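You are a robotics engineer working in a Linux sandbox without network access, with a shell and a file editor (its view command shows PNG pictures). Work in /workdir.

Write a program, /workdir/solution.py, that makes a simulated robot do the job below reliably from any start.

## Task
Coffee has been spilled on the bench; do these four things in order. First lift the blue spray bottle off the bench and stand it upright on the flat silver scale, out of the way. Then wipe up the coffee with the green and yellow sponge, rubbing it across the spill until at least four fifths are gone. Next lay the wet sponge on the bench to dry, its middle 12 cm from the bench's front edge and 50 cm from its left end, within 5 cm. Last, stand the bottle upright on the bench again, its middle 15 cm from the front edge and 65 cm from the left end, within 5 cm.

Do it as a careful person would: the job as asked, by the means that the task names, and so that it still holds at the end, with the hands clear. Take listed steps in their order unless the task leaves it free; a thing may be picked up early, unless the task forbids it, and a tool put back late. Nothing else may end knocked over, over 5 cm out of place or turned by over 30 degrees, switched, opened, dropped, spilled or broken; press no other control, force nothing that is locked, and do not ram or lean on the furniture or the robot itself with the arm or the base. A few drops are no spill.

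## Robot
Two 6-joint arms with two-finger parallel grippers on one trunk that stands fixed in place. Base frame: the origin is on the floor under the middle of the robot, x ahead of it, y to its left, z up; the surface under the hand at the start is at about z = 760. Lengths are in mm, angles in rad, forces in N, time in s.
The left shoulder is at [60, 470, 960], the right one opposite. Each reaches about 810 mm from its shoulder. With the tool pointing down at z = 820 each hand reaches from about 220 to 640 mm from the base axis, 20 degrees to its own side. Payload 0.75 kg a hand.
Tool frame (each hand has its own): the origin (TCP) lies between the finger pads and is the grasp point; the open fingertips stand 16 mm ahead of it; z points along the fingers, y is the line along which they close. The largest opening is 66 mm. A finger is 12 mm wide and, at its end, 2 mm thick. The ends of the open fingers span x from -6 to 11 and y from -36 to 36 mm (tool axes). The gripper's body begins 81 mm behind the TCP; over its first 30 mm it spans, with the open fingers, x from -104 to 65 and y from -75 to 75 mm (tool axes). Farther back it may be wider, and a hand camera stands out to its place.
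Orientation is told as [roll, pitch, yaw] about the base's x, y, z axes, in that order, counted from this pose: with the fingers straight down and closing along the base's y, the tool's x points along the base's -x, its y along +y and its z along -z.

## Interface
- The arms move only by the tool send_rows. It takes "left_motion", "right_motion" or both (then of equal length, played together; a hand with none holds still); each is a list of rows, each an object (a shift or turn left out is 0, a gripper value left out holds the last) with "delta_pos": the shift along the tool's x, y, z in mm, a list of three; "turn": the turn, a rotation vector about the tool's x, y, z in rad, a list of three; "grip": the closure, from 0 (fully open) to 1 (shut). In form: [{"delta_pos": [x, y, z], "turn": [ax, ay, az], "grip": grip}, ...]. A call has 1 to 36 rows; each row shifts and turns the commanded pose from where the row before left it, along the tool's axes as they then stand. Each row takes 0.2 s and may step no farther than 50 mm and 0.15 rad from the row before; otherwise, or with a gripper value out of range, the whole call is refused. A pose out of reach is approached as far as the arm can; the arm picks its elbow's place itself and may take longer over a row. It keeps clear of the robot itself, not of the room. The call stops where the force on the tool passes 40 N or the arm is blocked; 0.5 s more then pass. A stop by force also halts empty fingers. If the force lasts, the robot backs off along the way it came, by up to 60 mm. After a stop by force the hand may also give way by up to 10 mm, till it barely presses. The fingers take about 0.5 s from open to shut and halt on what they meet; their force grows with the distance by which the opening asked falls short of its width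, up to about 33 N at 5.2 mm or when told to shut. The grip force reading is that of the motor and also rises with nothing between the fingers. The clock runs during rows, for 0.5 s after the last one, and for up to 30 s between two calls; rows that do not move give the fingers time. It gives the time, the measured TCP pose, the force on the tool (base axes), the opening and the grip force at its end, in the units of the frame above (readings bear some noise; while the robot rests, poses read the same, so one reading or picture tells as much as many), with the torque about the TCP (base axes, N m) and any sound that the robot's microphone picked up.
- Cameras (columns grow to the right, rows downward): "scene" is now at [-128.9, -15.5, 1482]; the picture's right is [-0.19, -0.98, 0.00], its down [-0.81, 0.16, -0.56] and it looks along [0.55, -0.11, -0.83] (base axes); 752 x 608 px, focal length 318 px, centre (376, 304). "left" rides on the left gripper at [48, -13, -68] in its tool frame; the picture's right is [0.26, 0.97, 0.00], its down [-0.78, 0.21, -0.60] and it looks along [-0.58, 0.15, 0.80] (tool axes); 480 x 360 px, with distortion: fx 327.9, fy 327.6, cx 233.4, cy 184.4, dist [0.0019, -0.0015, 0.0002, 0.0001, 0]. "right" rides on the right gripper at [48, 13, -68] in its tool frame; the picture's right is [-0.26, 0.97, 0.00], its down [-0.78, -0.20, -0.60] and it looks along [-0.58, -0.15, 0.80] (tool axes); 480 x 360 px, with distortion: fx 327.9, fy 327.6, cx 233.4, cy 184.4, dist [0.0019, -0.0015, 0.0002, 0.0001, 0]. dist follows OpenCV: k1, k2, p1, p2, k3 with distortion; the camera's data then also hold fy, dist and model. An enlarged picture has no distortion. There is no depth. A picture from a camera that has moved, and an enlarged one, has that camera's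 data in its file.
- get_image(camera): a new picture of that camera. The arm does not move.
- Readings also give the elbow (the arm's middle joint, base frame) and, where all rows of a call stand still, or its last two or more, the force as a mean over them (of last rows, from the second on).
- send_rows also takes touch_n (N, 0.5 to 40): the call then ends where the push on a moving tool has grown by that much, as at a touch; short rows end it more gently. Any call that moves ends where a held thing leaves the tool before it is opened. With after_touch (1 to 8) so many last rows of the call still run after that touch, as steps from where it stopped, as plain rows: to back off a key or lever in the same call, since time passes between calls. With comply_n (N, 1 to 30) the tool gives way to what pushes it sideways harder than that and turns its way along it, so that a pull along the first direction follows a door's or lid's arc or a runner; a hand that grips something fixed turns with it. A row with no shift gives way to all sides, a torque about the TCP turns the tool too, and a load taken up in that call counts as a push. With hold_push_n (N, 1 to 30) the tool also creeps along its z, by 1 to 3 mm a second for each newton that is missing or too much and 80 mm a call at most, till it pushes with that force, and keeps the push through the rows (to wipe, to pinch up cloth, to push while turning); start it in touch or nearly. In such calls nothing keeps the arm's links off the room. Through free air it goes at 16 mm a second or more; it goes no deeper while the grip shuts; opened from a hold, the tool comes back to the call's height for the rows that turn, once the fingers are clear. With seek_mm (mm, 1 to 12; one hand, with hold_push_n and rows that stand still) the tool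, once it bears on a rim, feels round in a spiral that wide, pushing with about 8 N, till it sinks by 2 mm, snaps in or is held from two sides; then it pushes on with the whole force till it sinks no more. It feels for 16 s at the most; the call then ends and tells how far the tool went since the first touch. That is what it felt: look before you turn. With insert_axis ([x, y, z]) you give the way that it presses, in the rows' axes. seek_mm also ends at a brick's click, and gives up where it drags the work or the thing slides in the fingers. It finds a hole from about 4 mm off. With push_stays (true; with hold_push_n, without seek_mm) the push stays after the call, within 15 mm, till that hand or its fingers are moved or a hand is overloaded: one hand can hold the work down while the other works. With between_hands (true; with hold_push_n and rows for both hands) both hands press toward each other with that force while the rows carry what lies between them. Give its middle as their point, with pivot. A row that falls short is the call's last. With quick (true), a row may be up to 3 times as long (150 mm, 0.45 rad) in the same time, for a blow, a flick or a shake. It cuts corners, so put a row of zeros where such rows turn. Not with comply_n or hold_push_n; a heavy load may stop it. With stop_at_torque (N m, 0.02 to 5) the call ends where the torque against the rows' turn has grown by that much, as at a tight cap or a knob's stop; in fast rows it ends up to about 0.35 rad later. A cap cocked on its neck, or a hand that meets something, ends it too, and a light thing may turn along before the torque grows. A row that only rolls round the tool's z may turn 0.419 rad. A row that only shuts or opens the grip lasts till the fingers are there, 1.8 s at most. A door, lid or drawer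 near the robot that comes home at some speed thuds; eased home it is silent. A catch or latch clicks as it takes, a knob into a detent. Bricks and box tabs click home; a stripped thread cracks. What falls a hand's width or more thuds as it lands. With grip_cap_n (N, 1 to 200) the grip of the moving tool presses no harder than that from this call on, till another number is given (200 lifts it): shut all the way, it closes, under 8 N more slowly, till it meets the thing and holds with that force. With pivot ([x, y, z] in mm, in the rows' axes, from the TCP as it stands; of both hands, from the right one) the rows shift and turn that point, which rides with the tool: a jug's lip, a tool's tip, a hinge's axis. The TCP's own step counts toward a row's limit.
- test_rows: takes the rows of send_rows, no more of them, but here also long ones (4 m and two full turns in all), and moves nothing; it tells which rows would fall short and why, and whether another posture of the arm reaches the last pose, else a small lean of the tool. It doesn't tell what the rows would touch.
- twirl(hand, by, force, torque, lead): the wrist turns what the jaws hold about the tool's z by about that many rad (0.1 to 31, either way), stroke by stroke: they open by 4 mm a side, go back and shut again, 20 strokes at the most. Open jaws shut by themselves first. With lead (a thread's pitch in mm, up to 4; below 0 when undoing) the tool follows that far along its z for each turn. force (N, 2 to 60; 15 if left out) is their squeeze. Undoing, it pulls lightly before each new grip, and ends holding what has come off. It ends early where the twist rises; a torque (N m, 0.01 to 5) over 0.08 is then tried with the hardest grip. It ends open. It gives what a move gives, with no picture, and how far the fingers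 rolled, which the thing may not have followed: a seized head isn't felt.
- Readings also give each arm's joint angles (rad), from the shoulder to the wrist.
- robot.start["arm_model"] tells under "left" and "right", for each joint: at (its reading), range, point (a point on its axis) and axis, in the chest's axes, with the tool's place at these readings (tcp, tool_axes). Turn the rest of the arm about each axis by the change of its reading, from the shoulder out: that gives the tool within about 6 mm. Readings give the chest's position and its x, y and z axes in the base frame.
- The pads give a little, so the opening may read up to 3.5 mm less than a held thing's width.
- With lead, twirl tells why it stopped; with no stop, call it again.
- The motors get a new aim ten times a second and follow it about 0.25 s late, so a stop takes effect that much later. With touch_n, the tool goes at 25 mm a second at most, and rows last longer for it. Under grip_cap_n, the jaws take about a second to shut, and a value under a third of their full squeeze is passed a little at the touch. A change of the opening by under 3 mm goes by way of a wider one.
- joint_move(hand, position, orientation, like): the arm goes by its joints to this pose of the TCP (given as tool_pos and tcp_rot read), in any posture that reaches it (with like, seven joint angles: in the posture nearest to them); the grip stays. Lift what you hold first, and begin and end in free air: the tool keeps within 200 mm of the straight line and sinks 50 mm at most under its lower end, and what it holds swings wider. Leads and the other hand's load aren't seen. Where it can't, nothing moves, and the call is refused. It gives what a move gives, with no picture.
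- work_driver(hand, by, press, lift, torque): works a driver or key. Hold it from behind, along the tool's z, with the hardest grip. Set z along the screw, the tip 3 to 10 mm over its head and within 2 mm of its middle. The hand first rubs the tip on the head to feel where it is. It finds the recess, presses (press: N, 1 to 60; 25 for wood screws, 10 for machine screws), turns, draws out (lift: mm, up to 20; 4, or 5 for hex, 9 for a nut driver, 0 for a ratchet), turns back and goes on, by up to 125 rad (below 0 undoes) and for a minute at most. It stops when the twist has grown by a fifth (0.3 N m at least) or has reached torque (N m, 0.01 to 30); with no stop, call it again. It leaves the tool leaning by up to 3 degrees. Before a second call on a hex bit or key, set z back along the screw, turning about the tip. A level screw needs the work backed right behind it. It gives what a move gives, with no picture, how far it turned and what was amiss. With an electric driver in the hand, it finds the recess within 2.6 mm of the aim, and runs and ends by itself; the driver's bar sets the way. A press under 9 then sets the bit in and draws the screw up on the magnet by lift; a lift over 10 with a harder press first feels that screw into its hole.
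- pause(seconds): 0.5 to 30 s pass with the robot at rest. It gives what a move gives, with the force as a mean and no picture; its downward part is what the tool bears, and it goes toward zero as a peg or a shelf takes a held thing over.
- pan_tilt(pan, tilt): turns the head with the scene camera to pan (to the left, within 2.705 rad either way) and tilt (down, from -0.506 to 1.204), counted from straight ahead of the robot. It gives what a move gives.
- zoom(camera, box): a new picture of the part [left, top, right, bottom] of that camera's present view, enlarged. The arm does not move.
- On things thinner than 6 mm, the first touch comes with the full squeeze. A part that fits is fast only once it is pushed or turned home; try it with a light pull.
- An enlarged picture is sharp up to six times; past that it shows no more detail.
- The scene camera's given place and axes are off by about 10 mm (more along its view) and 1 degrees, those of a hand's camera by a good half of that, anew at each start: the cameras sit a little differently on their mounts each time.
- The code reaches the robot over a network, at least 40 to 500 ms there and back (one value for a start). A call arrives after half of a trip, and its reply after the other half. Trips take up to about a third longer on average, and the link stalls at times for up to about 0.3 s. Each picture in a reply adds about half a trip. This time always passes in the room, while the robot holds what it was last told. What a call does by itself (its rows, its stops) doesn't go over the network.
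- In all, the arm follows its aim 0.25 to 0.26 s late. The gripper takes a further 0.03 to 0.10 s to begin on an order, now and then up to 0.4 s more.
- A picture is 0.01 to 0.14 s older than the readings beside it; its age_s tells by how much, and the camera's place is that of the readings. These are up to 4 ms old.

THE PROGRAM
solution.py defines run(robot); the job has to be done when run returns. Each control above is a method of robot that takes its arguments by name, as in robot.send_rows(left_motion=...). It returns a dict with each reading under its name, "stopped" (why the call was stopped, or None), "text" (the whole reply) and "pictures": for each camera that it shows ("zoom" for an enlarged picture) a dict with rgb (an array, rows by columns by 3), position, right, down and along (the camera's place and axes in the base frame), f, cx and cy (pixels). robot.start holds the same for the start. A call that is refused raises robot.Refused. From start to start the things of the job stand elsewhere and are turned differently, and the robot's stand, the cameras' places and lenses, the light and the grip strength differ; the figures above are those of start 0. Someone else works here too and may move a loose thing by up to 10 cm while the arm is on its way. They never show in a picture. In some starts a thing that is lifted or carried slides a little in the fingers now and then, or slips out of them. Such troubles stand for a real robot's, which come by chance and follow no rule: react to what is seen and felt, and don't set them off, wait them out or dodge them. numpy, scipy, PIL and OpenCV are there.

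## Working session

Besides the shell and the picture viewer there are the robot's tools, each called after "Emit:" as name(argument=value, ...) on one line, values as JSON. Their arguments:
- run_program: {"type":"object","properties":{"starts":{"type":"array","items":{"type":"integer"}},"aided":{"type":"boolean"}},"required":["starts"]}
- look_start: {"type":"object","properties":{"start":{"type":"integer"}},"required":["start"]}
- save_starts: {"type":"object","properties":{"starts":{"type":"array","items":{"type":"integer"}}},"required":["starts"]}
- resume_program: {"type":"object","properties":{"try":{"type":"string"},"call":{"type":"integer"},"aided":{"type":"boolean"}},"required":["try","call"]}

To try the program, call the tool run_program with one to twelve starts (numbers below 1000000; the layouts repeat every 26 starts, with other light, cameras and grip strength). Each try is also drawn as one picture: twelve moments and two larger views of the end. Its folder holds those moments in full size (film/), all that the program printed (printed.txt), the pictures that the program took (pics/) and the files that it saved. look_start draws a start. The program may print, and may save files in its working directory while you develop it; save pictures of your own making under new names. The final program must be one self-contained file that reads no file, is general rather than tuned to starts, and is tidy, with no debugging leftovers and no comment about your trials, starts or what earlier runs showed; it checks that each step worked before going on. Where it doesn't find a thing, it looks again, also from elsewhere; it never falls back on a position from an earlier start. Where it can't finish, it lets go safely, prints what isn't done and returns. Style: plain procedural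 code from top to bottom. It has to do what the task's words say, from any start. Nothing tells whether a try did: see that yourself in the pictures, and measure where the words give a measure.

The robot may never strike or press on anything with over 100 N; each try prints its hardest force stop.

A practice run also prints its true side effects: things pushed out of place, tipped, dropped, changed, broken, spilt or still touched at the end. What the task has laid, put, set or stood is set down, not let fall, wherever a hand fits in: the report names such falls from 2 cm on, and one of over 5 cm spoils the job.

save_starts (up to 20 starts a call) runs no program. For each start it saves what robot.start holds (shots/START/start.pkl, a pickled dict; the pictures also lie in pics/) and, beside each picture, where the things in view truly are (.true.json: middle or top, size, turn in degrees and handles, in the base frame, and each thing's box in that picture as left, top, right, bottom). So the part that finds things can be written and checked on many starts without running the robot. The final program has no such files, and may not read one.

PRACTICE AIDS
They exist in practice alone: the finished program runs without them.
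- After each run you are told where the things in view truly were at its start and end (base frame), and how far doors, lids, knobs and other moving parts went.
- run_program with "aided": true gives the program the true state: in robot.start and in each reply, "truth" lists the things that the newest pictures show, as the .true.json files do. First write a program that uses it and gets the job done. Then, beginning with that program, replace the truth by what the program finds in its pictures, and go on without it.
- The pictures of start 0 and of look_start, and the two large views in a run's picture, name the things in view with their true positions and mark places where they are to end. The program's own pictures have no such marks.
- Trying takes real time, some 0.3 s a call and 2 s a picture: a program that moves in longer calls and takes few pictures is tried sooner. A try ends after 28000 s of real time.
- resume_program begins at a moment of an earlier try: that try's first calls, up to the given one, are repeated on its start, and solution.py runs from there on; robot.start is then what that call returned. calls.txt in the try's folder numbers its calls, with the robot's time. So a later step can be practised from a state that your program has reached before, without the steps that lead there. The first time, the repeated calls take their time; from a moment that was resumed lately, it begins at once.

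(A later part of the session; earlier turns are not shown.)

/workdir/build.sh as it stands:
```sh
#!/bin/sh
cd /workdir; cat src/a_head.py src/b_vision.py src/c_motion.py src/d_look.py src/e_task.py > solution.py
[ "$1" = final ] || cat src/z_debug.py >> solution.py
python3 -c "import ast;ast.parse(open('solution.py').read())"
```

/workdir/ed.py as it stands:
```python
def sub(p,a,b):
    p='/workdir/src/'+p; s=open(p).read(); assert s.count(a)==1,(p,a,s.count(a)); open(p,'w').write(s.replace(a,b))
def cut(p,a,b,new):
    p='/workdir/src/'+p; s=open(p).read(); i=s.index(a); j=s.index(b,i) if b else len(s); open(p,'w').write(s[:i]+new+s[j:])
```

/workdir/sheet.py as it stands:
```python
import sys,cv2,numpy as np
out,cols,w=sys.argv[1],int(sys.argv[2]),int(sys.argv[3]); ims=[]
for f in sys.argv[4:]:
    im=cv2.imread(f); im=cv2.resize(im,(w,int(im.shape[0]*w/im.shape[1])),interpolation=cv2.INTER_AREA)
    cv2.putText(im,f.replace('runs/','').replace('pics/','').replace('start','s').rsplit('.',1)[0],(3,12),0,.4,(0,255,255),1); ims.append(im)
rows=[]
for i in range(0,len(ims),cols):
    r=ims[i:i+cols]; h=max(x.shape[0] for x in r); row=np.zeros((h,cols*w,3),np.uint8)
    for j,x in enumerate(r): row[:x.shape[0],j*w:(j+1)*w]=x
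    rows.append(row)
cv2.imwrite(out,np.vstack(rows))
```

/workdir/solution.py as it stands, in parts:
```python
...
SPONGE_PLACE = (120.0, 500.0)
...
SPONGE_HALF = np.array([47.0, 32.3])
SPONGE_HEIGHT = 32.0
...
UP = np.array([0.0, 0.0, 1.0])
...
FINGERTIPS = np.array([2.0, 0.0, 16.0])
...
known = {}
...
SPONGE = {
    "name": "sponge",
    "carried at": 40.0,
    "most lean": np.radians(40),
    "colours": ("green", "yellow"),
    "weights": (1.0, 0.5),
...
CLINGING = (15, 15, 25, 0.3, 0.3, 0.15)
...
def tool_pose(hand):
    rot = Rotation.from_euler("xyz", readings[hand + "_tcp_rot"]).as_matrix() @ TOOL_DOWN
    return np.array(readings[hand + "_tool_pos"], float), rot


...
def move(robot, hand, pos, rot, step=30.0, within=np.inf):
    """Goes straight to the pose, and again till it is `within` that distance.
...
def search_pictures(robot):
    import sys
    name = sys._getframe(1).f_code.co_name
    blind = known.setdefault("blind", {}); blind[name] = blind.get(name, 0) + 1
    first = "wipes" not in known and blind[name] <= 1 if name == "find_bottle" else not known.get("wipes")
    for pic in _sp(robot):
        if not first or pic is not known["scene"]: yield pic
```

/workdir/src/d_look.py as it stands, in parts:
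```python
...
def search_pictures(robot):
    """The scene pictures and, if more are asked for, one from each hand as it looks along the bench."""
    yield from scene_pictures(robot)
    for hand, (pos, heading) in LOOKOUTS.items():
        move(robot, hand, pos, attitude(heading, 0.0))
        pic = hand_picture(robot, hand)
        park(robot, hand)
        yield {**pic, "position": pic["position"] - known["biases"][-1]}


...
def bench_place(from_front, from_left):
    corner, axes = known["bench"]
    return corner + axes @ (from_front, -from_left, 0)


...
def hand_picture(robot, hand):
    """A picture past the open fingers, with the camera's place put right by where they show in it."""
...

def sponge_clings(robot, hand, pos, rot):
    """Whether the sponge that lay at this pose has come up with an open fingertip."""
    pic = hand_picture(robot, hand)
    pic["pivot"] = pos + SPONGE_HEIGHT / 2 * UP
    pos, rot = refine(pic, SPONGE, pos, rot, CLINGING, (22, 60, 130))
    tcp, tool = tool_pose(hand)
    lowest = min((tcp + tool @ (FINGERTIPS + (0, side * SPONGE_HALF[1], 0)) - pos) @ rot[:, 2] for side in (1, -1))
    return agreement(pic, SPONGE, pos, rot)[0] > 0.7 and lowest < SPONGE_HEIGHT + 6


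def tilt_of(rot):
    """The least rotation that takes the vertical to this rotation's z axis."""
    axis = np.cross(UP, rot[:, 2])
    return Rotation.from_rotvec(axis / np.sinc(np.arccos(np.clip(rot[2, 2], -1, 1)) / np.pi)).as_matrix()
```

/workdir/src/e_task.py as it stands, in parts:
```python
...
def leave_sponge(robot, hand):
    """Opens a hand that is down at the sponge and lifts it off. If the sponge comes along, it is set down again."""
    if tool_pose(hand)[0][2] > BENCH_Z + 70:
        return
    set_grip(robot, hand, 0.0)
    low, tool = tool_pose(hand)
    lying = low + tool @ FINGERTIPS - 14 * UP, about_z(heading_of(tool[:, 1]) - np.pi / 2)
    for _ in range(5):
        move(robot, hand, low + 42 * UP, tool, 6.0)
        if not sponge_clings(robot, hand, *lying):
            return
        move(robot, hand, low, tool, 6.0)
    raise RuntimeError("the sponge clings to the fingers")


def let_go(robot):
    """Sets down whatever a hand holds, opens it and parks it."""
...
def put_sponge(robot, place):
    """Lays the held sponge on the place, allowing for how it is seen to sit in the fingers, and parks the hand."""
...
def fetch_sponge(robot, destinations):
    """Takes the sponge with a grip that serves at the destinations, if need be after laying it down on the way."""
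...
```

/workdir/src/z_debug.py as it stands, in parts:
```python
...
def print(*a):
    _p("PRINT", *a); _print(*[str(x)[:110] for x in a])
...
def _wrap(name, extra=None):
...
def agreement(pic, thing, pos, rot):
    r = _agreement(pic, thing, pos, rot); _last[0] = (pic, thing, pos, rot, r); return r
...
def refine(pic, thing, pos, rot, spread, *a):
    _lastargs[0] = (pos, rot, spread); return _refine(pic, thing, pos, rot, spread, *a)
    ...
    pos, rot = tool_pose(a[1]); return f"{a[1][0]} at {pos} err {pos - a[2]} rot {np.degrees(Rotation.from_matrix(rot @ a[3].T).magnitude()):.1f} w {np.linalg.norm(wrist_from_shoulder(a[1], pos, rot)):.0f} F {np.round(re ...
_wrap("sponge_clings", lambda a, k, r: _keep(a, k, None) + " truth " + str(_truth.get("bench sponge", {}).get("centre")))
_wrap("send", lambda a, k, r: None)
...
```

```bash
cd /workdir && cat lg.sh; grep -n "sponge_clings" runs/035_start2/log.txt | cut -c1-220; L=$(grep -n "sponge_clings" runs/035_start2/log.txt | head -1 | cut -d: -f1); sed -n "$((L-8)),$((L+22))p" runs/035_start2/log.txt | cut -c1-200; grep -l "sponge_clings -> True" runs/03*/log.txt
```

```text
#!/bin/sh
sed 's/RuntimeError//; s/ \+/ /g; s/\[ /[/g; s/\. / /g; s/\.\]/]/g; s/ \]/]/g; s/stopped in row/row/; s/the force on the tool passed its limit/FORCE/; s/ z \[0 0\]//; s/-0\b\([^.]\)/0\1/g; s/; the commanded pose.*//; s/(the readings are.*//' /workdir/runs/$1/log.txt | grep -v "find_bench" | cut -c1-175
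88:[ 199.9 c98] sponge_clings -> True fit12 q [99. 89.]  truth [338.0, 222.0, 788.0]
91:[ 207.1 c101] sponge_clings -> True fit13 q [99. 74.]  truth [338.0, 224.0, 789.0]
94:[ 214.2 c104] sponge_clings -> True fit14 q [99. 91.]  truth [339.0, 222.0, 787.0]
97:[ 221.3 c107] sponge_clings -> True fit15 q [99.  0.]  truth [341.0, 236.0, 787.0]
100:[ 228.4 c110] sponge_clings -> True fit16 q [99.  0.]  truth [342.0, 237.0, 786.0]
105:[ 237.0 c114] sponge_clings -> False fit17 q [100.   0.]  truth [343.0, 230.0, 776.0]
[ 187.1 c90] move  l at [321.5 124.7 805.8] err [ 2.5  2.3 -4.9] rot 0.5 w 437 F [ -3.   2. -10.] op 48.7
[ 189.6 c91] move  l at [351.3 246.9 813.2] err [-1.5 -2.   2.5] rot 0.5 w 370 F [12. -9. -5.] op 48.7
[ 189.6 c92] coffee_left -> <0 mean 0> 
[ 191.7 c93] move  l at [353.1 230.9 809.7] err [ 0.3  2.  -1. ] rot 0.2 w 381 F [-11.   9.   1.] op 48.7
[ 191.7 c94] sight -> ([346.5 234.  779.3], <yaw -0.5 z [0. 0.]>) d [12.7 -7.   0.3] fit11 q [98. 89.] err [-4.5  7.  -3.7]
[ 194.8 c95] move  l at [341.4 234.3 785.6] err [ 1.3 -1.6 -0.1] rot 0.3 w 367 F [ 5. -3.  6.] op 48.7
[ 196.8 c96] set_grip -> 65.80 [341.3 234.3 785.3] 0.0
[ 199.9 c97] move  l at [341.  234.5 827.5] err [-0.3  0.2  0.2] rot 0.2 w 373 F [ -2.   1. -11.] op 65.8
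[ 199.9 c98] sponge_clings -> True fit12 q [99. 89.]  truth [338.0, 222.0, 788.0]
[ 203.9 c99] move  l at [340.3 234.1 786. ] err [-1.  -0.2  0.7] rot 0.3 w 367 F [ 3. -4.  6.] op 65.8
[ 207.1 c100] move  l at [341.8 234.2 827.3] err [ 0.5 -0.1  0. ] rot 0.1 w 373 F [ -1.   2. -10.] op 65.8
[ 207.1 c101] sponge_clings -> True fit13 q [99. 74.]  truth [338.0, 224.0, 789.0]
[ 211.1 c102] move  l at [340.9 234.2 785.3] err [-0.4 -0.1  0. ] rot 0.3 w 367 F [ 3. -2.  6.] op 65.8
[ 214.2 c103] move  l at [341.2 235.1 827. ] err [-0.1  0.8 -0.3] rot 0.4 w 371 F [ -2.   0. -10.] op 65.8
[ 214.2 c104] sponge_clings -> True fit14 q [99. 91.]  truth [339.0, 222.0, 787.0]
[ 218.1 c105] move  l at [341.1 235.  784.2] err [-0.2  0.7 -1.1] rot 0.9 w 369 F [ 1. -1.  6.] op 65.8
[ 221.3 c106] move  l at [342.  234.  828.2] err [ 0.7 -0.3  0.9] rot 0.6 w 373 F [ -2.   0. -10.] op 65.8
[ 221.3 c107] sponge_clings -> True fit15 q [99.  0.]  truth [341.0, 236.0, 787.0]
[ 225.2 c108] move  l at [341.5 234.7 785.2] err [ 0.2  0.4 -0.1] rot 0.3 w 366 F [ 3. -2.  5.] op 65.8
[ 228.4 c109] move  l at [342.  234.1 828. ] err [ 0.7 -0.2  0.7] rot 0.3 w 372 F [ -2.   2. -10.] op 65.8
[ 228.4 c110] sponge_clings -> True fit16 q [99.  0.]  truth [342.0, 237.0, 786.0]
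[ 232.4 c111] move  l at [340.3 233.6 784.3] err [-1.  -0.7 -1. ] rot 0.4 w 368 F [ 3. -3.  6.] op 65.8
[ 232.4 c111] PRINT Starting afresh, as the sponge clings to the fingers
[ 233.8 c112] set_grip -> 65.80 [339.9 233.9 784. ] 0.0
[ 237.0 c113] move  l at [340.9 233.4 827.1] err [ 1.  -0.5  1.1] rot 0.3 w 374 F [ -2.   1. -10.] op 65.8
[ 237.0 c114] sponge_clings -> False fit17 q [100.   0.]  truth [343.0, 230.0, 776.0]
[ 239.0 c115] set_grip -> 65.80 [341.8 233.  828.3] 0.2
[ 241.0 c116] move  l at [341.4 234.8 889.1] err [-0.9  1.4 -1.2] rot 0.3 w 389 F [-1.  0. -9.] op 65.8
[ 243.8 c117] move  l at [ 341.5  234.8 1049.1] err [ 0.1  0.  -0.9] rot 0.1 w 467 F [  0.   0. -10.] op 65.8
[ 246.9 c118] move  l at [ 307.8  450.9 1073.1] err [-2.2  0.9  3.1] rot 0.9 w 399 F [12. -2.  6.] op 65.8
[ 246.9 c118] let_go  
runs/031_start49/log.txt
runs/033_start52/log.txt
runs/033_start54/log.txt
runs/033_start56/log.txt
runs/034_start67/log.txt
runs/035_start2/log.txt
```

```bash
cd /workdir && python3 sheet.py /tmp/s.png 3 480 runs/035_start2/fit_12.jpg runs/035_start2/fit_13.jpg runs/035_start2/fit_14.jpg runs/035_start2/fit_15.jpg runs/035_start2/fit_16.jpg runs/035_start2/fit_17.jpg; grep -h "sponge_clings" runs/031_start49/log.txt runs/033_start5[246]/log.txt runs/034_start67/log.txt | cut -c1-150
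```

```text
[ 221.1 c112] sponge_clings -> True fit18 q [99.  0.]  truth [348.0, 138.0, 788.0]
[ 228.1 c115] sponge_clings -> False fit19 q [99.  0.]  truth [346.0, 135.0, 776.0]
[ 101.2 c59] sponge_clings -> True fit12 q [99.  0.]  truth None
[ 107.5 c62] sponge_clings -> False fit13 q [100.   0.]  truth None
[ 181.7 c97] sponge_clings -> False fit19 q [97.  0.]  truth None
[ 114.8 c71] sponge_clings -> True fit12 q [99. 30.]  truth None
[ 120.6 c74] sponge_clings -> True fit13 q [99. 19.]  truth None
[ 126.4 c77] sponge_clings -> False fit14 q [99. 14.]  truth None
[ 124.4 c69] sponge_clings -> True fit12 q [99. 86.]  truth None
[ 131.2 c72] sponge_clings -> False fit13 q [99.  3.]  truth None
[ 176.5 c106] sponge_clings -> True fit18 q [99. 34.]  truth None
[ 182.3 c109] sponge_clings -> False fit19 q [99.  0.]  truth None
```

View /tmp/s.png

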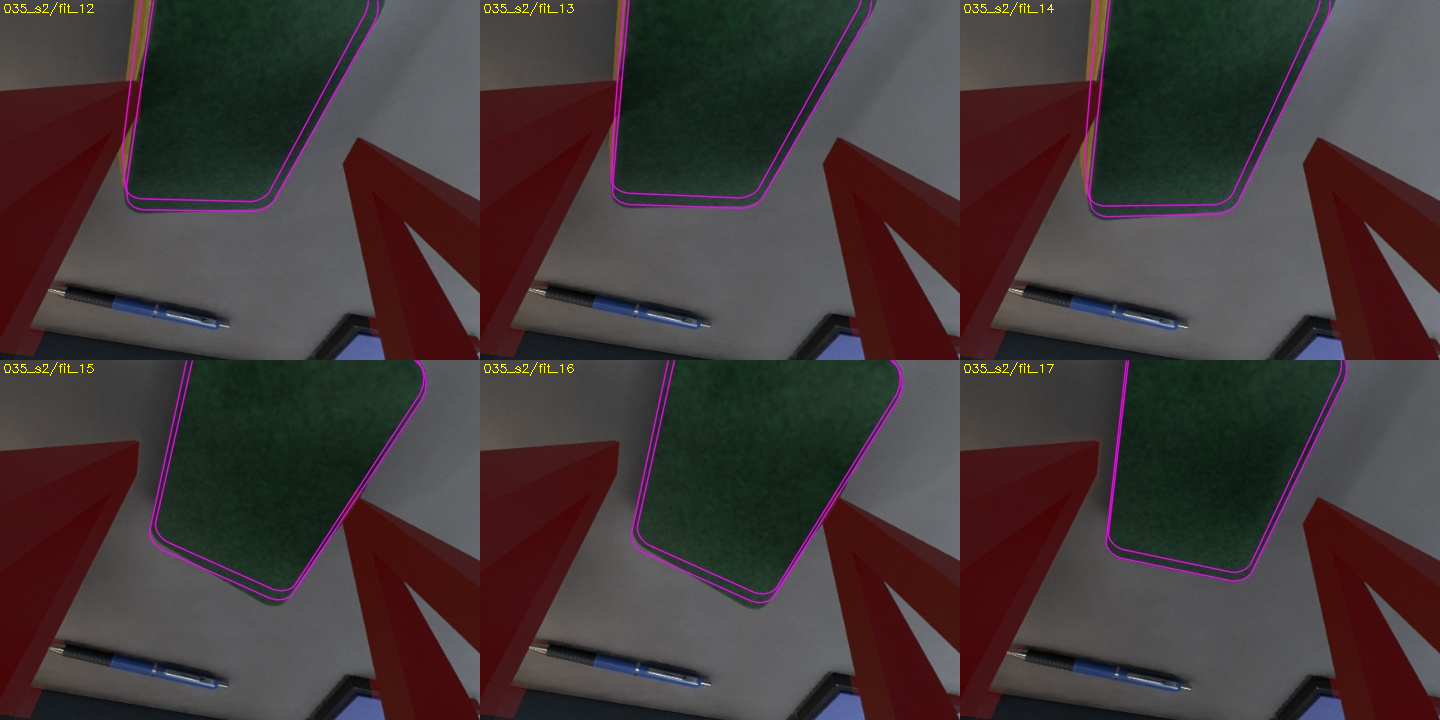

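```bash
cd /workdir && cp -r src /tmp/src_ctx8_start && cat ed.py && python3 - <<'E'
from ed import *
sub("d_look.py", '''        yield {**pic, "position": pic["position"] - known["biases"][-1]}
''', '''        yield pic
''')
cut("d_look.py", "def sponge_clings(", "def tilt_of(", '''def clinging_fingers(robot, hand, pos, rot):
    """The sides (1, -1) of the open fingertips with which the sponge that lay at this pose has come up."""
    pic = hand_picture(robot, hand)
    pic["pivot"] = pos + SPONGE_HEIGHT / 2 * UP
    pos, rot = refine(pic, SPONGE, pos, rot, CLINGING, (22, 60, 130))
    if agreement(pic, SPONGE, pos, rot)[0] < 0.7:
        return []
    tcp, tool = tool_pose(hand)
    tips = {side: tcp + tool @ (FINGERTIPS + (0, side * SPONGE_HALF[1], 0)) for side in (1, -1)}
    return [side for side, tip in tips.items() if (tip - pos) @ rot[:, 2] < SPONGE_HEIGHT + 6]


''')
sub("e_task.py", '''    """Opens a hand that is down at the sponge and lifts it off. If the sponge comes along, it is set down again."""''',
'''    """Opens a hand that is down at the sponge and lifts it off.

    If one edge of the sponge comes along, that finger draws aside and down; if all of it does, it is set down again.
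    """''')
sub("e_task.py", '''        if not sponge_clings(robot, hand, *lying):
            return
        move(robot, hand, low, tool, 6.0)
''', '''        sides = clinging_fingers(robot, hand, *lying)
        if not sides:
            return
        move(robot, hand, low + 26 * UP + 14 * sides[0] * tool[:, 1] if len(sides) == 1 else low, tool, 6.0)
''')
sub("z_debug.py", '_wrap("sponge_clings"', '_wrap("clinging_fingers"')
E
grep -n "def clinging_fingers" -A14 src/d_look.py; ./build.sh; cat >> solution.py <<'E'

def _cycle(robot):
    for i in range(7):
        place = bench_place(SPONGE_PLACE[0] + 15 * (i % 2), SPONGE_PLACE[1] - 30 * (i % 3))
        try:
            fetch_sponge(robot, [place])
            put_sponge(robot, place)
        except RuntimeError as e:
            print("trouble", e); let_go(robot)
    return True
STEPS = STEPS[:3] + (("cycle", _cycle),)
E
```

```text
def sub(p,a,b):
    p='/workdir/src/'+p; s=open(p).read(); assert s.count(a)==1,(p,a,s.count(a)); open(p,'w').write(s.replace(a,b))
def cut(p,a,b,new):
    p='/workdir/src/'+p; s=open(p).read(); i=s.index(a); j=s.index(b,i) if b else len(s); open(p,'w').write(s[:i]+new+s[j:])
187:def clinging_fingers(robot, hand, pos, rot):
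188-    """The sides (1, -1) of the open fingertips with which the sponge that lay at this pose has come up."""
189-    pic = hand_picture(robot, hand)
190-    pic["pivot"] = pos + SPONGE_HEIGHT / 2 * UP
191-    pos, rot = refine(pic, SPONGE, pos, rot, CLINGING, (22, 60, 130))
192-    if agreement(pic, SPONGE, pos, rot)[0] < 0.7:
193-        return []
194-    tcp, tool = tool_pose(hand)
195-    tips = {side: tcp + tool @ (FINGERTIPS + (0, side * SPONGE_HALF[1], 0)) for side in (1, -1)}
196-    return [side for side, tip in tips.items() if (tip - pos) @ rot[:, 2] < SPONGE_HEIGHT + 6]
197-
198-
199-def tilt_of(rot):
200-    """The least rotation that takes the vertical to this rotation's z axis."""
201-    axis = np.cross(UP, rot[:, 2])
```

Emit:
run_program(starts=[2,49,54,56], aided=true)

```text
start 2: the program ran to its end; ended at 500 s after 220 calls; force stops 0; side effects: sponge is still touched; picture: runs/036_start2/film.png
truly, at the start (base frame, mm): glass cleaner bottle middle [440.0, 117.0, 872.0], turned -71.0 degrees; flat digital scale pan top [378.0, -100.0, 778.0], turned -90.0 degrees; bench sponge middle [348.0, 229.0, 776.0]; bench front top [410.0, -250.0, 760.0], turned -90.0 degrees; glass cleaner bottle trigger middle [430.0, 146.0, 940.0], turned to -0.0 degrees (shut 0.0, open 20.0); flat digital scale middle [360.0, -100.0, 769.0], turned -90.0 degrees; flat digital scale tare button middle [274.0, -155.0, 779.0], slid to -0.0 (shut 0.0, open 2.0); undersize washer middle [519.0, -22.0, 765.0], turned -90.0 degrees; black hex nut middle [520.0, 17.0, 767.0], turned -70.0 degrees; thin hex bolt middle [516.0, 58.0, 768.0], turned -12.0 degrees; blue goods tray middle [540.0, 20.0, 771.0], turned -90.0 degrees; large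 washer middle [560.0, -20.0, 765.0], turned -90.0 degrees; long hex bolt middle [560.0, 60.0, 769.0], turned 10.0 degrees; grey console cable middle [635.0, -35.0, 765.0]; pen middle [525.0, 200.0, 765.0], turned -94.0 degrees; ink pad middle [528.0, 410.0, 767.0], turned -90.0 degrees
truly, at the end (base frame, mm): glass cleaner bottle middle [371.0, -96.0, 890.0], turned -74.0 degrees; flat digital scale pan top [378.0, -100.0, 778.0], turned -90.0 degrees; bench sponge middle [307.0, 450.0, 1060.0]; bench front top [410.0, -250.0, 760.0], turned -90.0 degrees; blue dust cloth middle [350.0, 589.0, 764.0], its own corners [[234.0, 693.0, 764.0], [245.0, 476.0, 763.0], [463.0, 487.0, 767.0], [453.0, 702.0, 765.0]], 100% lying open; ink pad middle [528.0, 410.0, 767.0], turned -90.0 degrees; old yellow lot card middle [528.0, 620.0, 760.0], its own corners [[494.0, 685.0, 760.0], [487.0, 558.0, 760.0], [563.0, 554.0, 760.0], [569.0, 681.0, 760.0]], 100% lying open; ink pad lid middle [602.0, 410.0, 765.0], turned to 182.0 degrees (shut 0.0, open 182.0); count key middle [625.0, 281.0, 804.0], slid to -0.0 (shut 0.0, open 4.0)
truly, parts that move: glass cleaner bottle trigger turns from 0 (shut) to 20 (open) degrees: -0 at the start, -0 to -0 on the way, -0 at the end; flat digital scale tare button slides from 0 (shut) to 2 (open) mm: -0 at the start, -0 to -0 on the way, -0 at the end; ink pad lid turns from 0 (shut) to 182 (open) degrees: 182 at the start, 182 to 182 on the way, 182 at the end; count key slides from 0 (shut) to 4 (open) mm: -0 at the start, -0 to -0 on the way, -0 at the end; measure key slides from 0 (shut) to 4 (open) mm: -0 at the start, -0 to -0 on the way, -0 at the end; top lamp switch turns from -22 (shut) to 22 (open) degrees: 22 at the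 start, 22 to 22 on the way, 22 at the end; add to lot key slides from 0 (shut) to 4 (open) mm: -0 at the start, -0 to -0 on the way, -0 at the end; clear lot key slides from 0 (shut) to 4 (open) mm: -0 at the start, -0 to -0 on the way, -0 at the end
trouble the sponge was not found
trouble the sponge was not found
trouble the sponge was not found
trouble the sponge was not found
trouble the sponge was not found
trouble the sponge was not found
trouble the sponge was not found
All four steps are done.

start 49: the program ran to its end; ended at 541 s after 245 calls; force stops 0; side effects: sponge is still touched; picture: runs/036_start49/film.png
truly, at the start (base frame, mm): glass cleaner bottle middle [430.0, -7.0, 872.0], turned -58.0 degrees; flat digital scale pan top [378.0, -200.0, 778.0], turned -90.0 degrees; bench sponge middle [383.0, 290.0, 776.0]; bench front top [410.0, -350.0, 760.0], turned -90.0 degrees; glass cleaner bottle trigger middle [413.0, 19.0, 940.0], turned to -0.0 degrees (shut 0.0, open 20.0); flat digital scale middle [360.0, -200.0, 769.0], turned -90.0 degrees; flat digital scale tare button middle [274.0, -255.0, 779.0], slid to -0.0 (shut 0.0, open 2.0); undersize washer middle [519.0, -122.0, 765.0], turned -90.0 degrees; black hex nut middle [520.0, -83.0, 767.0], turned -70.0 degrees; thin hex bolt middle [516.0, -42.0, 768.0], turned -12.0 degrees; blue goods tray middle [540.0, -80.0, 771.0], turned -90.0 degrees; ink pad middle [528.0, 310.0, 767.0], turned -90.0 degrees; large washer middle [560.0, -120.0, 765.0], turned -90.0 degrees; long hex bolt middle [560.0, -40.0, 769.0], turned 10.0 degrees; pen middle [525.0, 100.0, 765.0], turned -94.0 degrees; count key middle [625.0, 181.0, 804.0], slid to -0.0 (shut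 0.0, open 4.0)
truly, at the end (base frame, mm): glass cleaner bottle middle [371.0, -193.0, 890.0], turned -91.0 degrees; flat digital scale pan top [378.0, -200.0, 778.0], turned -90.0 degrees; bench sponge middle [309.0, 448.0, 1059.0]; bench front top [410.0, -350.0, 760.0], turned -90.0 degrees; blue dust cloth middle [350.0, 489.0, 764.0], its own corners [[234.0, 593.0, 764.0], [245.0, 376.0, 763.0], [463.0, 387.0, 767.0], [453.0, 602.0, 765.0]], 100% lying open; glass cleaner bottle trigger middle [371.0, -163.0, 958.0], turned to -0.0 degrees (shut 0.0, open 20.0); flat digital scale tare button middle [274.0, -255.0, 779.0], slid to -0.0 (shut 0.0, open 2.0); old yellow lot card middle [528.0, 520.0, 760.0], its own corners [[493.0, 585.0, 760.0], [487.0, 459.0, 760.0], [563.0, 455.0, 760.0], [569.0, 581.0, 760.0]], 100% lying open; ink pad middle [528.0, 310.0, 767.0], turned -90.0 degrees; red reject tray middle [594.0, -412.0, 774.0], turned -90.0 degrees; flat digital scale middle [360.0, -200.0, 769.0], turned -90.0 degrees; white lot card middle [620.0, 480.0, 760.0], turned -86.0 degrees; ink pad lid middle [602.0, 310.0, 765.0], turned to 182.0 degrees (shut 0.0, open 182.0); green pass tray middle [594.0, -335.0, 774.0], turned -90.0 degrees
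truly, parts that move: glass cleaner bottle trigger turns from 0 (shut) to 20 (open) degrees: -0 at the start, -0 to -0 on the way, -0 at the end; flat digital scale tare button slides from 0 (shut) to 2 (open) mm: -0 at the start, -0 to -0 on the way, -0 at the end; count key slides from 0 (shut) to 4 (open) mm: -0 at the start, -0 to -0 on the way, -0 at the end; ink pad lid turns from 0 (shut) to 182 (open) degrees: 182 at the start, 182 to 182 on the way, 182 at the end; add to lot key slides from 0 (shut) to 4 (open) mm: -0 at the start, -0 to -0 on the way, -0 at the end; clear lot key slides from 0 (shut) to 4 (open) mm: -0 at the start, -0 to -0 on the way, -0 at the end; measure key slides from 0 (shut) to 4 (open) mm: -0 at the start, -0 to -0 on the way, -0 at the end; top lamp switch turns from -22 (shut) to 22 (open) degrees: 22 at the start, 22 to 22 on the way, 22 at the end
trouble the sponge was not found
trouble the sponge was not found
trouble the sponge was not found
trouble the sponge was not found
trouble the sponge was not found
trouble the sponge was not found
trouble the sponge was not found
All four steps are done.

start 54: the program ran to its end; ended at 396 s after 223 calls; force stops 0; side effects: sponge is still touched; picture: runs/036_start54/film.png
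truly, at the start (base frame, mm): glass cleaner bottle middle [440.0, 117.0, 872.0], turned -71.0 degrees; flat digital scale pan top [378.0, -100.0, 778.0], turned -90.0 degrees; bench sponge middle [348.0, 229.0, 776.0]; bench front top [410.0, -250.0, 760.0], turned -90.0 degrees; glass cleaner bottle trigger middle [430.0, 146.0, 940.0], turned to -0.0 degrees (shut 0.0, open 20.0); flat digital scale middle [360.0, -100.0, 769.0], turned -90.0 degrees; flat digital scale tare button middle [274.0, -155.0, 779.0], slid to -0.0 (shut 0.0, open 2.0); black hex nut middle [520.0, 17.0, 767.0], turned -70.0 degrees; undersize washer middle [519.0, -22.0, 765.0], turned -90.0 degrees; thin hex bolt middle [516.0, 58.0, 768.0], turned -12.0 degrees; blue goods tray middle [540.0, 20.0, 771.0], turned -90.0 degrees; large washer middle [560.0, -20.0, 765.0], turned -90.0 degrees; long hex bolt middle [560.0, 60.0, 769.0], turned 10.0 degrees; ink pad middle [528.0, 410.0, 767.0], turned -90.0 degrees; blue dust cloth middle [350.0, 589.0, 764.0], its own corners [[234.0, 693.0, 764.0], [245.0, 476.0, 763.0], [463.0, 487.0, 767.0], [453.0, 702.0, 765.0]], 100% lying open; clear lot key middle [625.0, 119.0, 804.0], slid to -0.0 (shut 0.0, open 4.0)
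truly, at the end (base frame, mm): glass cleaner bottle middle [376.0, -96.0, 890.0], turned -74.0 degrees; flat digital scale pan top [378.0, -100.0, 778.0], turned -90.0 degrees; bench sponge middle [306.0, 452.0, 1061.0]; bench front top [410.0, -250.0, 760.0], turned -90.0 degrees; blue dust cloth middle [350.0, 589.0, 764.0], its own corners [[234.0, 693.0, 764.0], [245.0, 476.0, 763.0], [463.0, 487.0, 767.0], [453.0, 702.0, 765.0]], 100% lying open; ink pad middle [528.0, 410.0, 767.0], turned -90.0 degrees; old yellow lot card middle [528.0, 620.0, 760.0], its own corners [[493.0, 685.0, 760.0], [487.0, 559.0, 760.0], [563.0, 555.0, 760.0], [569.0, 681.0, 760.0]], 100% lying open; ink pad lid middle [602.0, 410.0, 765.0], turned to 182.0 degrees (shut 0.0, open 182.0); count key middle [625.0, 281.0, 804.0], slid to -0.0 (shut 0.0, open 4.0)
truly, parts that move: glass cleaner bottle trigger turns from 0 (shut) to 20 (open) degrees: -0 at the start, -0 to -0 on the way, -0 at the end; flat digital scale tare button slides from 0 (shut) to 2 (open) mm: -0 at the start, -0 to -0 on the way, -0 at the end; clear lot key slides from 0 (shut) to 4 (open) mm: -0 at the start, -0 to -0 on the way, -0 at the end; ink pad lid turns from 0 (shut) to 182 (open) degrees: 182 at the start, 182 to 182 on the way, 182 at the end; count key slides from 0 (shut) to 4 (open) mm: -0 at the start, -0 to -0 on the way, -0 at the end; measure key slides from 0 (shut) to 4 (open) mm: -0 at the start, -0 to -0 on the way, -0 at the end; back light switch turns from -22 (shut) to 22 (open) degrees: 22 at the start, 22 to 22 on the way, 22 at the end; top lamp switch turns from -22 (shut) to 22 (open) degrees: 22 at the start, 22 to 22 on the way, 22 at the end
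trouble the sponge was not found
trouble the sponge was not found
trouble the sponge was not found
trouble the sponge was not found
trouble the sponge was not found
trouble the sponge was not found
trouble the sponge was not found
All four steps are done.

start 56: the program ran to its end; ended at 424 s after 214 calls; force stops 0; side effects: sponge is still touched; picture: runs/036_start56/film.png
truly, at the start (base frame, mm): glass cleaner bottle middle [424.0, -16.0, 872.0], turned -170.0 degrees; flat digital scale pan top [378.0, -200.0, 778.0], turned -90.0 degrees; bench sponge middle [409.0, 288.0, 776.0]; bench front top [410.0, -350.0, 760.0], turned -90.0 degrees; glass cleaner bottle trigger middle [455.0, -10.0, 940.0], turned to -0.0 degrees (shut 0.0, open 20.0); flat digital scale middle [360.0, -200.0, 769.0], turned -90.0 degrees; flat digital scale tare button middle [274.0, -255.0, 779.0], slid to -0.0 (shut 0.0, open 2.0); black hex nut middle [520.0, -83.0, 767.0], turned -70.0 degrees; thin hex bolt middle [516.0, -42.0, 768.0], turned -12.0 degrees; undersize washer middle [519.0, -122.0, 765.0], turned -90.0 degrees; blue goods tray middle [540.0, -80.0, 771.0], turned -90.0 degrees; long hex bolt middle [560.0, -40.0, 769.0], turned 10.0 degrees; large washer middle [560.0, -120.0, 765.0], turned -90.0 degrees; pen middle [525.0, 100.0, 765.0], turned -94.0 degrees; clear lot key middle [625.0, 19.0, 804.0], slid to -0.0 (shut 0.0, open 4.0); grey console cable middle [635.0, -134.0, 765.0]
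truly, at the end (base frame, mm): glass cleaner bottle middle [378.0, -183.0, 890.0], turned -161.0 degrees; flat digital scale pan top [378.0, -200.0, 778.0], turned -90.0 degrees; bench sponge middle [307.0, 446.0, 1063.0]; bench front top [410.0, -350.0, 760.0], turned -90.0 degrees; blue dust cloth middle [350.0, 489.0, 764.0], its own corners [[234.0, 593.0, 764.0], [245.0, 376.0, 763.0], [463.0, 387.0, 767.0], [453.0, 602.0, 765.0]], 100% lying open; glass cleaner bottle trigger middle [407.0, -173.0, 958.0], turned to -0.0 degrees (shut 0.0, open 20.0); flat digital scale tare button middle [274.0, -255.0, 779.0], slid to -0.0 (shut 0.0, open 2.0); old yellow lot card middle [528.0, 520.0, 760.0], its own corners [[493.0, 585.0, 760.0], [487.0, 459.0, 760.0], [563.0, 455.0, 760.0], [569.0, 581.0, 760.0]], 100% lying open; ink pad middle [528.0, 310.0, 767.0], turned -90.0 degrees; red reject tray middle [594.0, -412.0, 774.0], turned -90.0 degrees; flat digital scale middle [360.0, -200.0, 769.0], turned -90.0 degrees; white lot card middle [620.0, 480.0, 760.0], turned -86.0 degrees; ink pad lid middle [602.0, 310.0, 765.0], turned to 182.0 degrees (shut 0.0, open 182.0); green pass tray middle [594.0, -335.0, 774.0], turned -90.0 degrees
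truly, parts that move: glass cleaner bottle trigger turns from 0 (shut) to 20 (open) degrees: -0 at the start, -0 to -0 on the way, -0 at the end; flat digital scale tare button slides from 0 (shut) to 2 (open) mm: -0 at the start, -0 to -0 on the way, -0 at the end; clear lot key slides from 0 (shut) to 4 (open) mm: -0 at the start, -0 to -0 on the way, -0 at the end; ink pad lid turns from 0 (shut) to 182 (open) degrees: 182 at the start, 182 to 182 on the way, 182 at the end; add to lot key slides from 0 (shut) to 4 (open) mm: -0 at the start, -0 to -0 on the way, -0 at the end; measure key slides from 0 (shut) to 4 (open) mm: -0 at the start, -0 to -0 on the way, -0 at the end; field knob turns from -35 (shut) to 35 (open) degrees: -35 at the start, -35 to -35 on the way, -35 at the end; top lamp switch turns from -22 (shut) to 22 (open) degrees: 22 at the start, 22 to 22 on the way, 22 at the end
trouble the sponge was not found
trouble the sponge was not found
trouble the sponge was not found
trouble the sponge was not found
trouble the sponge was not found
trouble the sponge was not found
trouble the sponge was not found
All four steps are done.
```

```bash
cd /workdir && ./lg.sh 036_start54 | tail -22 | cut -c1-140 | head -12; ./build.sh; cat >> solution.py <<'E'

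def _cycle(robot):
    for i in range(8):
        place = bench_place(SPONGE_PLACE[0] + 15 * (i % 2), SPONGE_PLACE[1] - 30 * (i % 3))
        try:
            if "sponge grip" not in known: fetch_sponge(robot, [place])
            put_sponge(robot, place)
        except RuntimeError as e:
            print("trouble", e); let_go(robot)
    return True
STEPS = STEPS[:3] + (("cycle", _cycle),)
E
```

```text
[299.1 c174] move l at [362.8 371.1 1065.9] err [2.8 1.1 -4.1] rot 0.8 w 444 F [-8 4 -5] op 50.0
[303.8 c176] move l at [310.2 449.2 1072.7] err [0.2 -0.8 2.7] rot 0.9 w 399 F [14 -1 5] op 50.0
[311.5 c177] move r at [364.4 -321.7 1064.4] err [4.4 -1.7 -5.6] rot 1.2 w 458 F [-12 -7 -8] op 65.9
[316.8 c179] move r at [307.1 -499.2 1071.7] err [-2.9 0.8 1.7] rot 1.4 w 398 F [10 -1 5] op 65.9
[316.8 c179] find_sponge RAISED ('the sponge was not found') fit15 q [0 0] 
[316.8 c179] PRINT trouble the sponge was not found
[316.8 c179] let_go 
[335.4 c196] move l at [362.1 369.1 1066.5] err [2.1 -0.9 -3.5] rot 0.6 w 444 F [-10 4 -5] op 50.0
[340.1 c198] move l at [310.2 449.5 1073.1] err [0.2 -0.5 3.1] rot 1.0 w 399 F [12 -2 5] op 50.0
[348.1 c199] move r at [363.9 -321.3 1064.5] err [3.9 -1.3 -5.5] rot 1.2 w 457 F [-11 -6 -7] op 65.9
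[353.4 c201] move r at [309 -498.1 1071.2] err [-1 1.9 1.2] rot 1.2 w 399 F [12 0 5] op 65.9
[353.4 c201] find_sponge RAISED ('the sponge was not found') fit16 q [0 0] 
```

Emit:
run_program(starts=[2,49,54,56], aided=true)

```text
start 2: the program ran to its end; ended at 537 s after 261 calls; force stops 0; side effects: none; picture: runs/037_start2/film.png
truly, at the start (base frame, mm): glass cleaner bottle middle [440.0, 117.0, 872.0], turned -71.0 degrees; flat digital scale pan top [378.0, -100.0, 778.0], turned -90.0 degrees; bench sponge middle [348.0, 229.0, 776.0]; bench front top [410.0, -250.0, 760.0], turned -90.0 degrees; glass cleaner bottle trigger middle [430.0, 146.0, 940.0], turned to -0.0 degrees (shut 0.0, open 20.0); flat digital scale middle [360.0, -100.0, 769.0], turned -90.0 degrees; flat digital scale tare button middle [274.0, -155.0, 779.0], slid to -0.0 (shut 0.0, open 2.0); undersize washer middle [519.0, -22.0, 765.0], turned -90.0 degrees; black hex nut middle [520.0, 17.0, 767.0], turned -70.0 degrees; thin hex bolt middle [516.0, 58.0, 768.0], turned -12.0 degrees; blue goods tray middle [540.0, 20.0, 771.0], turned -90.0 degrees; large washer middle [560.0, -20.0, 765.0], turned -90.0 degrees; long hex bolt middle [560.0, 60.0, 769.0], turned 10.0 degrees; grey console cable middle [635.0, -35.0, 765.0]; pen middle [525.0, 200.0, 765.0], turned -94.0 degrees; ink pad middle [528.0, 410.0, 767.0], turned -90.0 degrees
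truly, at the end (base frame, mm): glass cleaner bottle middle [373.0, -97.0, 890.0], turned -75.0 degrees; bench sponge middle [355.0, 276.0, 776.0]; bench front top [410.0, -250.0, 760.0], turned -90.0 degrees; blue dust cloth middle [350.0, 589.0, 764.0], its own corners [[234.0, 693.0, 764.0], [245.0, 476.0, 763.0], [463.0, 487.0, 767.0], [453.0, 702.0, 765.0]], 100% lying open; ink pad middle [528.0, 410.0, 767.0], turned -90.0 degrees; old yellow lot card middle [528.0, 620.0, 760.0], its own corners [[494.0, 685.0, 760.0], [487.0, 558.0, 760.0], [563.0, 554.0, 760.0], [569.0, 681.0, 760.0]], 100% lying open; ink pad lid middle [602.0, 410.0, 765.0], turned to 182.0 degrees (shut 0.0, open 182.0); count key middle [625.0, 281.0, 804.0], slid to -0.0 (shut 0.0, open 4.0); pen middle [525.0, 200.0, 765.0], turned -94.0 degrees
truly, parts that move: glass cleaner bottle trigger turns from 0 (shut) to 20 (open) degrees: -0 at the start, -0 to -0 on the way, -0 at the end; flat digital scale tare button slides from 0 (shut) to 2 (open) mm: -0 at the start, -0 to -0 on the way, -0 at the end; ink pad lid turns from 0 (shut) to 182 (open) degrees: 182 at the start, 182 to 182 on the way, 182 at the end; count key slides from 0 (shut) to 4 (open) mm: -0 at the start, -0 to -0 on the way, -0 at the end; measure key slides from 0 (shut) to 4 (open) mm: -0 at the start, -0 to -0 on the way, -0 at the end; top lamp switch turns from -22 (shut) to 22 (open) degrees: 22 at the start, 22 to 22 on the way, 22 at the end; add to lot key slides from 0 (shut) to 4 (open) mm: -0 at the start, -0 to -0 on the way, -0 at the end; clear lot key slides from 0 (shut) to 4 (open) mm: -0 at the start, -0 to -0 on the way, -0 at the end
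trouble the sponge clings to the fingers
All four steps are done.

start 49: the program ran to its end; ended at 649 s after 308 calls; force stops 0; side effects: none; picture: runs/037_start49/film.png
truly, at the start (base frame, mm): glass cleaner bottle middle [430.0, -7.0, 872.0], turned -58.0 degrees; flat digital scale pan top [378.0, -200.0, 778.0], turned -90.0 degrees; bench sponge middle [383.0, 290.0, 776.0]; bench front top [410.0, -350.0, 760.0], turned -90.0 degrees; glass cleaner bottle trigger middle [413.0, 19.0, 940.0], turned to -0.0 degrees (shut 0.0, open 20.0); flat digital scale middle [360.0, -200.0, 769.0], turned -90.0 degrees; flat digital scale tare button middle [274.0, -255.0, 779.0], slid to -0.0 (shut 0.0, open 2.0); undersize washer middle [519.0, -122.0, 765.0], turned -90.0 degrees; black hex nut middle [520.0, -83.0, 767.0], turned -70.0 degrees; thin hex bolt middle [516.0, -42.0, 768.0], turned -12.0 degrees; blue goods tray middle [540.0, -80.0, 771.0], turned -90.0 degrees; ink pad middle [528.0, 310.0, 767.0], turned -90.0 degrees; large washer middle [560.0, -120.0, 765.0], turned -90.0 degrees; long hex bolt middle [560.0, -40.0, 769.0], turned 10.0 degrees; pen middle [525.0, 100.0, 765.0], turned -94.0 degrees; count key middle [625.0, 181.0, 804.0], slid to -0.0 (shut 0.0, open 4.0)
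truly, at the end (base frame, mm): glass cleaner bottle middle [370.0, -193.0, 890.0], turned -91.0 degrees; bench sponge middle [361.0, 165.0, 776.0]; bench front top [410.0, -350.0, 760.0], turned -90.0 degrees; blue dust cloth middle [350.0, 489.0, 764.0], its own corners [[234.0, 593.0, 764.0], [245.0, 376.0, 763.0], [463.0, 387.0, 767.0], [453.0, 602.0, 765.0]], 100% lying open; glass cleaner bottle trigger middle [370.0, -163.0, 958.0], turned to -0.0 degrees (shut 0.0, open 20.0); flat digital scale tare button middle [274.0, -255.0, 779.0], slid to -0.0 (shut 0.0, open 2.0); old yellow lot card middle [528.0, 520.0, 760.0], its own corners [[493.0, 585.0, 760.0], [487.0, 459.0, 760.0], [563.0, 455.0, 760.0], [569.0, 581.0, 760.0]], 100% lying open; ink pad middle [528.0, 310.0, 767.0], turned -90.0 degrees; red reject tray middle [594.0, -412.0, 774.0], turned -90.0 degrees; flat digital scale middle [360.0, -200.0, 769.0], turned -90.0 degrees; white lot card middle [620.0, 480.0, 760.0], turned -86.0 degrees; green pass tray middle [594.0, -335.0, 774.0], turned -90.0 degrees; ink pad lid middle [602.0, 310.0, 765.0], turned to 182.0 degrees (shut 0.0, open 182.0)
truly, parts that move: glass cleaner bottle trigger turns from 0 (shut) to 20 (open) degrees: -0 at the start, -0 to -0 on the way, -0 at the end; flat digital scale tare button slides from 0 (shut) to 2 (open) mm: -0 at the start, -0 to -0 on the way, -0 at the end; count key slides from 0 (shut) to 4 (open) mm: -0 at the start, -0 to -0 on the way, -0 at the end; ink pad lid turns from 0 (shut) to 182 (open) degrees: 182 at the start, 182 to 182 on the way, 182 at the end; add to lot key slides from 0 (shut) to 4 (open) mm: -0 at the start, -0 to -0 on the way, -0 at the end; clear lot key slides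 from 0 (shut) to 4 (open) mm: -0 at the start, -0 to -0 on the way, -0 at the end; measure key slides from 0 (shut) to 4 (open) mm: -0 at the start, -0 to -0 on the way, -0 at the end; top lamp switch turns from -22 (shut) to 22 (open) degrees: 22 at the start, 22 to 22 on the way, 22 at the end
trouble the sponge clings to the fingers
trouble the sponge clings to the fingers
All four steps are done.

start 54: the program ran to its end; ended at 483 s after 302 calls; force stops 0; side effects: sponge was dropped, not set down; bench sponge was let fall 13 cm into its place; picture: runs/037_start54/film.png
truly, at the start (base frame, mm): glass cleaner bottle middle [440.0, 117.0, 872.0], turned -71.0 degrees; flat digital scale pan top [378.0, -100.0, 778.0], turned -90.0 degrees; bench sponge middle [348.0, 229.0, 776.0]; bench front top [410.0, -250.0, 760.0], turned -90.0 degrees; glass cleaner bottle trigger middle [430.0, 146.0, 940.0], turned to -0.0 degrees (shut 0.0, open 20.0); flat digital scale middle [360.0, -100.0, 769.0], turned -90.0 degrees; flat digital scale tare button middle [274.0, -155.0, 779.0], slid to -0.0 (shut 0.0, open 2.0); black hex nut middle [520.0, 17.0, 767.0], turned -70.0 degrees; undersize washer middle [519.0, -22.0, 765.0], turned -90.0 degrees; thin hex bolt middle [516.0, 58.0, 768.0], turned -12.0 degrees; blue goods tray middle [540.0, 20.0, 771.0], turned -90.0 degrees; large washer middle [560.0, -20.0, 765.0], turned -90.0 degrees; long hex bolt middle [560.0, 60.0, 769.0], turned 10.0 degrees; ink pad middle [528.0, 410.0, 767.0], turned -90.0 degrees; blue dust cloth middle [350.0, 589.0, 764.0], its own corners [[234.0, 693.0, 764.0], [245.0, 476.0, 763.0], [463.0, 487.0, 767.0], [453.0, 702.0, 765.0]], 100%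 lying open; clear lot key middle [625.0, 119.0, 804.0], slid to -0.0 (shut 0.0, open 4.0)
truly, at the end (base frame, mm): glass cleaner bottle middle [375.0, -96.0, 890.0], turned -74.0 degrees; bench sponge middle [355.0, 278.0, 776.0]; bench front top [410.0, -250.0, 760.0], turned -90.0 degrees; blue dust cloth middle [350.0, 589.0, 764.0], its own corners [[234.0, 693.0, 764.0], [245.0, 476.0, 763.0], [463.0, 487.0, 767.0], [453.0, 702.0, 765.0]], 100% lying open; ink pad middle [528.0, 410.0, 767.0], turned -90.0 degrees; old yellow lot card middle [528.0, 620.0, 760.0], its own corners [[493.0, 685.0, 760.0], [487.0, 559.0, 760.0], [563.0, 555.0, 760.0], [569.0, 681.0, 760.0]], 100% lying open; ink pad lid middle [602.0, 410.0, 765.0], turned to 182.0 degrees (shut 0.0, open 182.0); count key middle [625.0, 281.0, 804.0], slid to -0.0 (shut 0.0, open 4.0); pen middle [525.0, 200.0, 765.0], turned -94.0 degrees
truly, parts that move: glass cleaner bottle trigger turns from 0 (shut) to 20 (open) degrees: -0 at the start, -0 to -0 on the way, -0 at the end; flat digital scale tare button slides from 0 (shut) to 2 (open) mm: -0 at the start, -0 to -0 on the way, -0 at the end; clear lot key slides from 0 (shut) to 4 (open) mm: -0 at the start, -0 to -0 on the way, -0 at the end; ink pad lid turns from 0 (shut) to 182 (open) degrees: 182 at the start, 182 to 182 on the way, 182 at the end; count key slides from 0 (shut) to 4 (open) mm: -0 at the start, -0 to -0 on the way, -0 at the end; measure key slides from 0 (shut) to 4 (open) mm: -0 at the start, -0 to -0 on the way, -0 at the end; back light switch turns from -22 (shut) to 22 (open) degrees: 22 at the start, 22 to 22 on the way, 22 at the end; top lamp switch turns from -22 (shut) to 22 (open) degrees: 22 at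 the start, 22 to 22 on the way, 22 at the end
trouble the sponge clings to the fingers
While letting go: the sponge clings to the fingers
trouble the sponge clings to the fingers
While letting go: the sponge clings to the fingers
All four steps are done.

start 56: the program ran to its end; ended at 561 s after 316 calls; force stops 0; side effects: sponge was dropped, not set down; bench sponge was let fall 8 cm into its place; picture: runs/037_start56/film.png
truly, at the start (base frame, mm): glass cleaner bottle middle [424.0, -16.0, 872.0], turned -170.0 degrees; flat digital scale pan top [378.0, -200.0, 778.0], turned -90.0 degrees; bench sponge middle [409.0, 288.0, 776.0]; bench front top [410.0, -350.0, 760.0], turned -90.0 degrees; glass cleaner bottle trigger middle [455.0, -10.0, 940.0], turned to -0.0 degrees (shut 0.0, open 20.0); flat digital scale middle [360.0, -200.0, 769.0], turned -90.0 degrees; flat digital scale tare button middle [274.0, -255.0, 779.0], slid to -0.0 (shut 0.0, open 2.0); black hex nut middle [520.0, -83.0, 767.0], turned -70.0 degrees; thin hex bolt middle [516.0, -42.0, 768.0], turned -12.0 degrees; undersize washer middle [519.0, -122.0, 765.0], turned -90.0 degrees; blue goods tray middle [540.0, -80.0, 771.0], turned -90.0 degrees; long hex bolt middle [560.0, -40.0, 769.0], turned 10.0 degrees; large washer middle [560.0, -120.0, 765.0], turned -90.0 degrees; pen middle [525.0, 100.0, 765.0], turned -94.0 degrees; clear lot key middle [625.0, 19.0, 804.0], slid to -0.0 (shut 0.0, open 4.0); grey console cable middle [635.0, -134.0, 765.0]
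truly, at the end (base frame, mm): glass cleaner bottle middle [381.0, -183.0, 890.0], turned -161.0 degrees; bench sponge middle [385.0, 225.0, 776.0]; bench front top [410.0, -350.0, 760.0], turned -90.0 degrees; blue dust cloth middle [350.0, 489.0, 764.0], its own corners [[234.0, 593.0, 764.0], [245.0, 376.0, 763.0], [463.0, 387.0, 767.0], [453.0, 602.0, 765.0]], 100% lying open; glass cleaner bottle trigger middle [410.0, -173.0, 958.0], turned to -0.0 degrees (shut 0.0, open 20.0); flat digital scale tare button middle [274.0, -255.0, 779.0], slid to -0.0 (shut 0.0, open 2.0); old yellow lot card middle [528.0, 520.0, 760.0], its own corners [[493.0, 585.0, 760.0], [487.0, 459.0, 760.0], [563.0, 455.0, 760.0], [569.0, 581.0, 760.0]], 100% lying open; ink pad middle [528.0, 310.0, 767.0], turned -90.0 degrees; red reject tray middle [594.0, -412.0, 774.0], turned -90.0 degrees; flat digital scale middle [360.0, -200.0, 769.0], turned -90.0 degrees; white lot card middle [620.0, 480.0, 760.0], turned -86.0 degrees; green pass tray middle [594.0, -335.0, 774.0], turned -90.0 degrees; ink pad lid middle [602.0, 310.0, 765.0], turned to 182.0 degrees (shut 0.0, open 182.0)
truly, parts that move: glass cleaner bottle trigger turns from 0 (shut) to 20 (open) degrees: -0 at the start, -0 to -0 on the way, -0 at the end; flat digital scale tare button slides from 0 (shut) to 2 (open) mm: -0 at the start, -0 to -0 on the way, -0 at the end; clear lot key slides from 0 (shut) to 4 (open) mm: -0 at the start, -0 to -0 on the way, -0 at the end; ink pad lid turns from 0 (shut) to 182 (open) degrees: 182 at the start, 182 to 182 on the way, 182 at the end; add to lot key slides from 0 (shut) to 4 (open) mm: -0 at the start, -0 to -0 on the way, -0 at the end; measure key slides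 from 0 (shut) to 4 (open) mm: -0 at the start, -0 to -0 on the way, -0 at the end; field knob turns from -35 (shut) to 35 (open) degrees: -35 at the start, -35 to -35 on the way, -35 at the end; top lamp switch turns from -22 (shut) to 22 (open) degrees: 22 at the start, 22 to 22 on the way, 22 at the end
trouble the sponge clings to the fingers
trouble the sponge clings to the fingers
trouble the sponge clings to the fingers
While letting go: the sponge clings to the fingers
All four steps are done.
```

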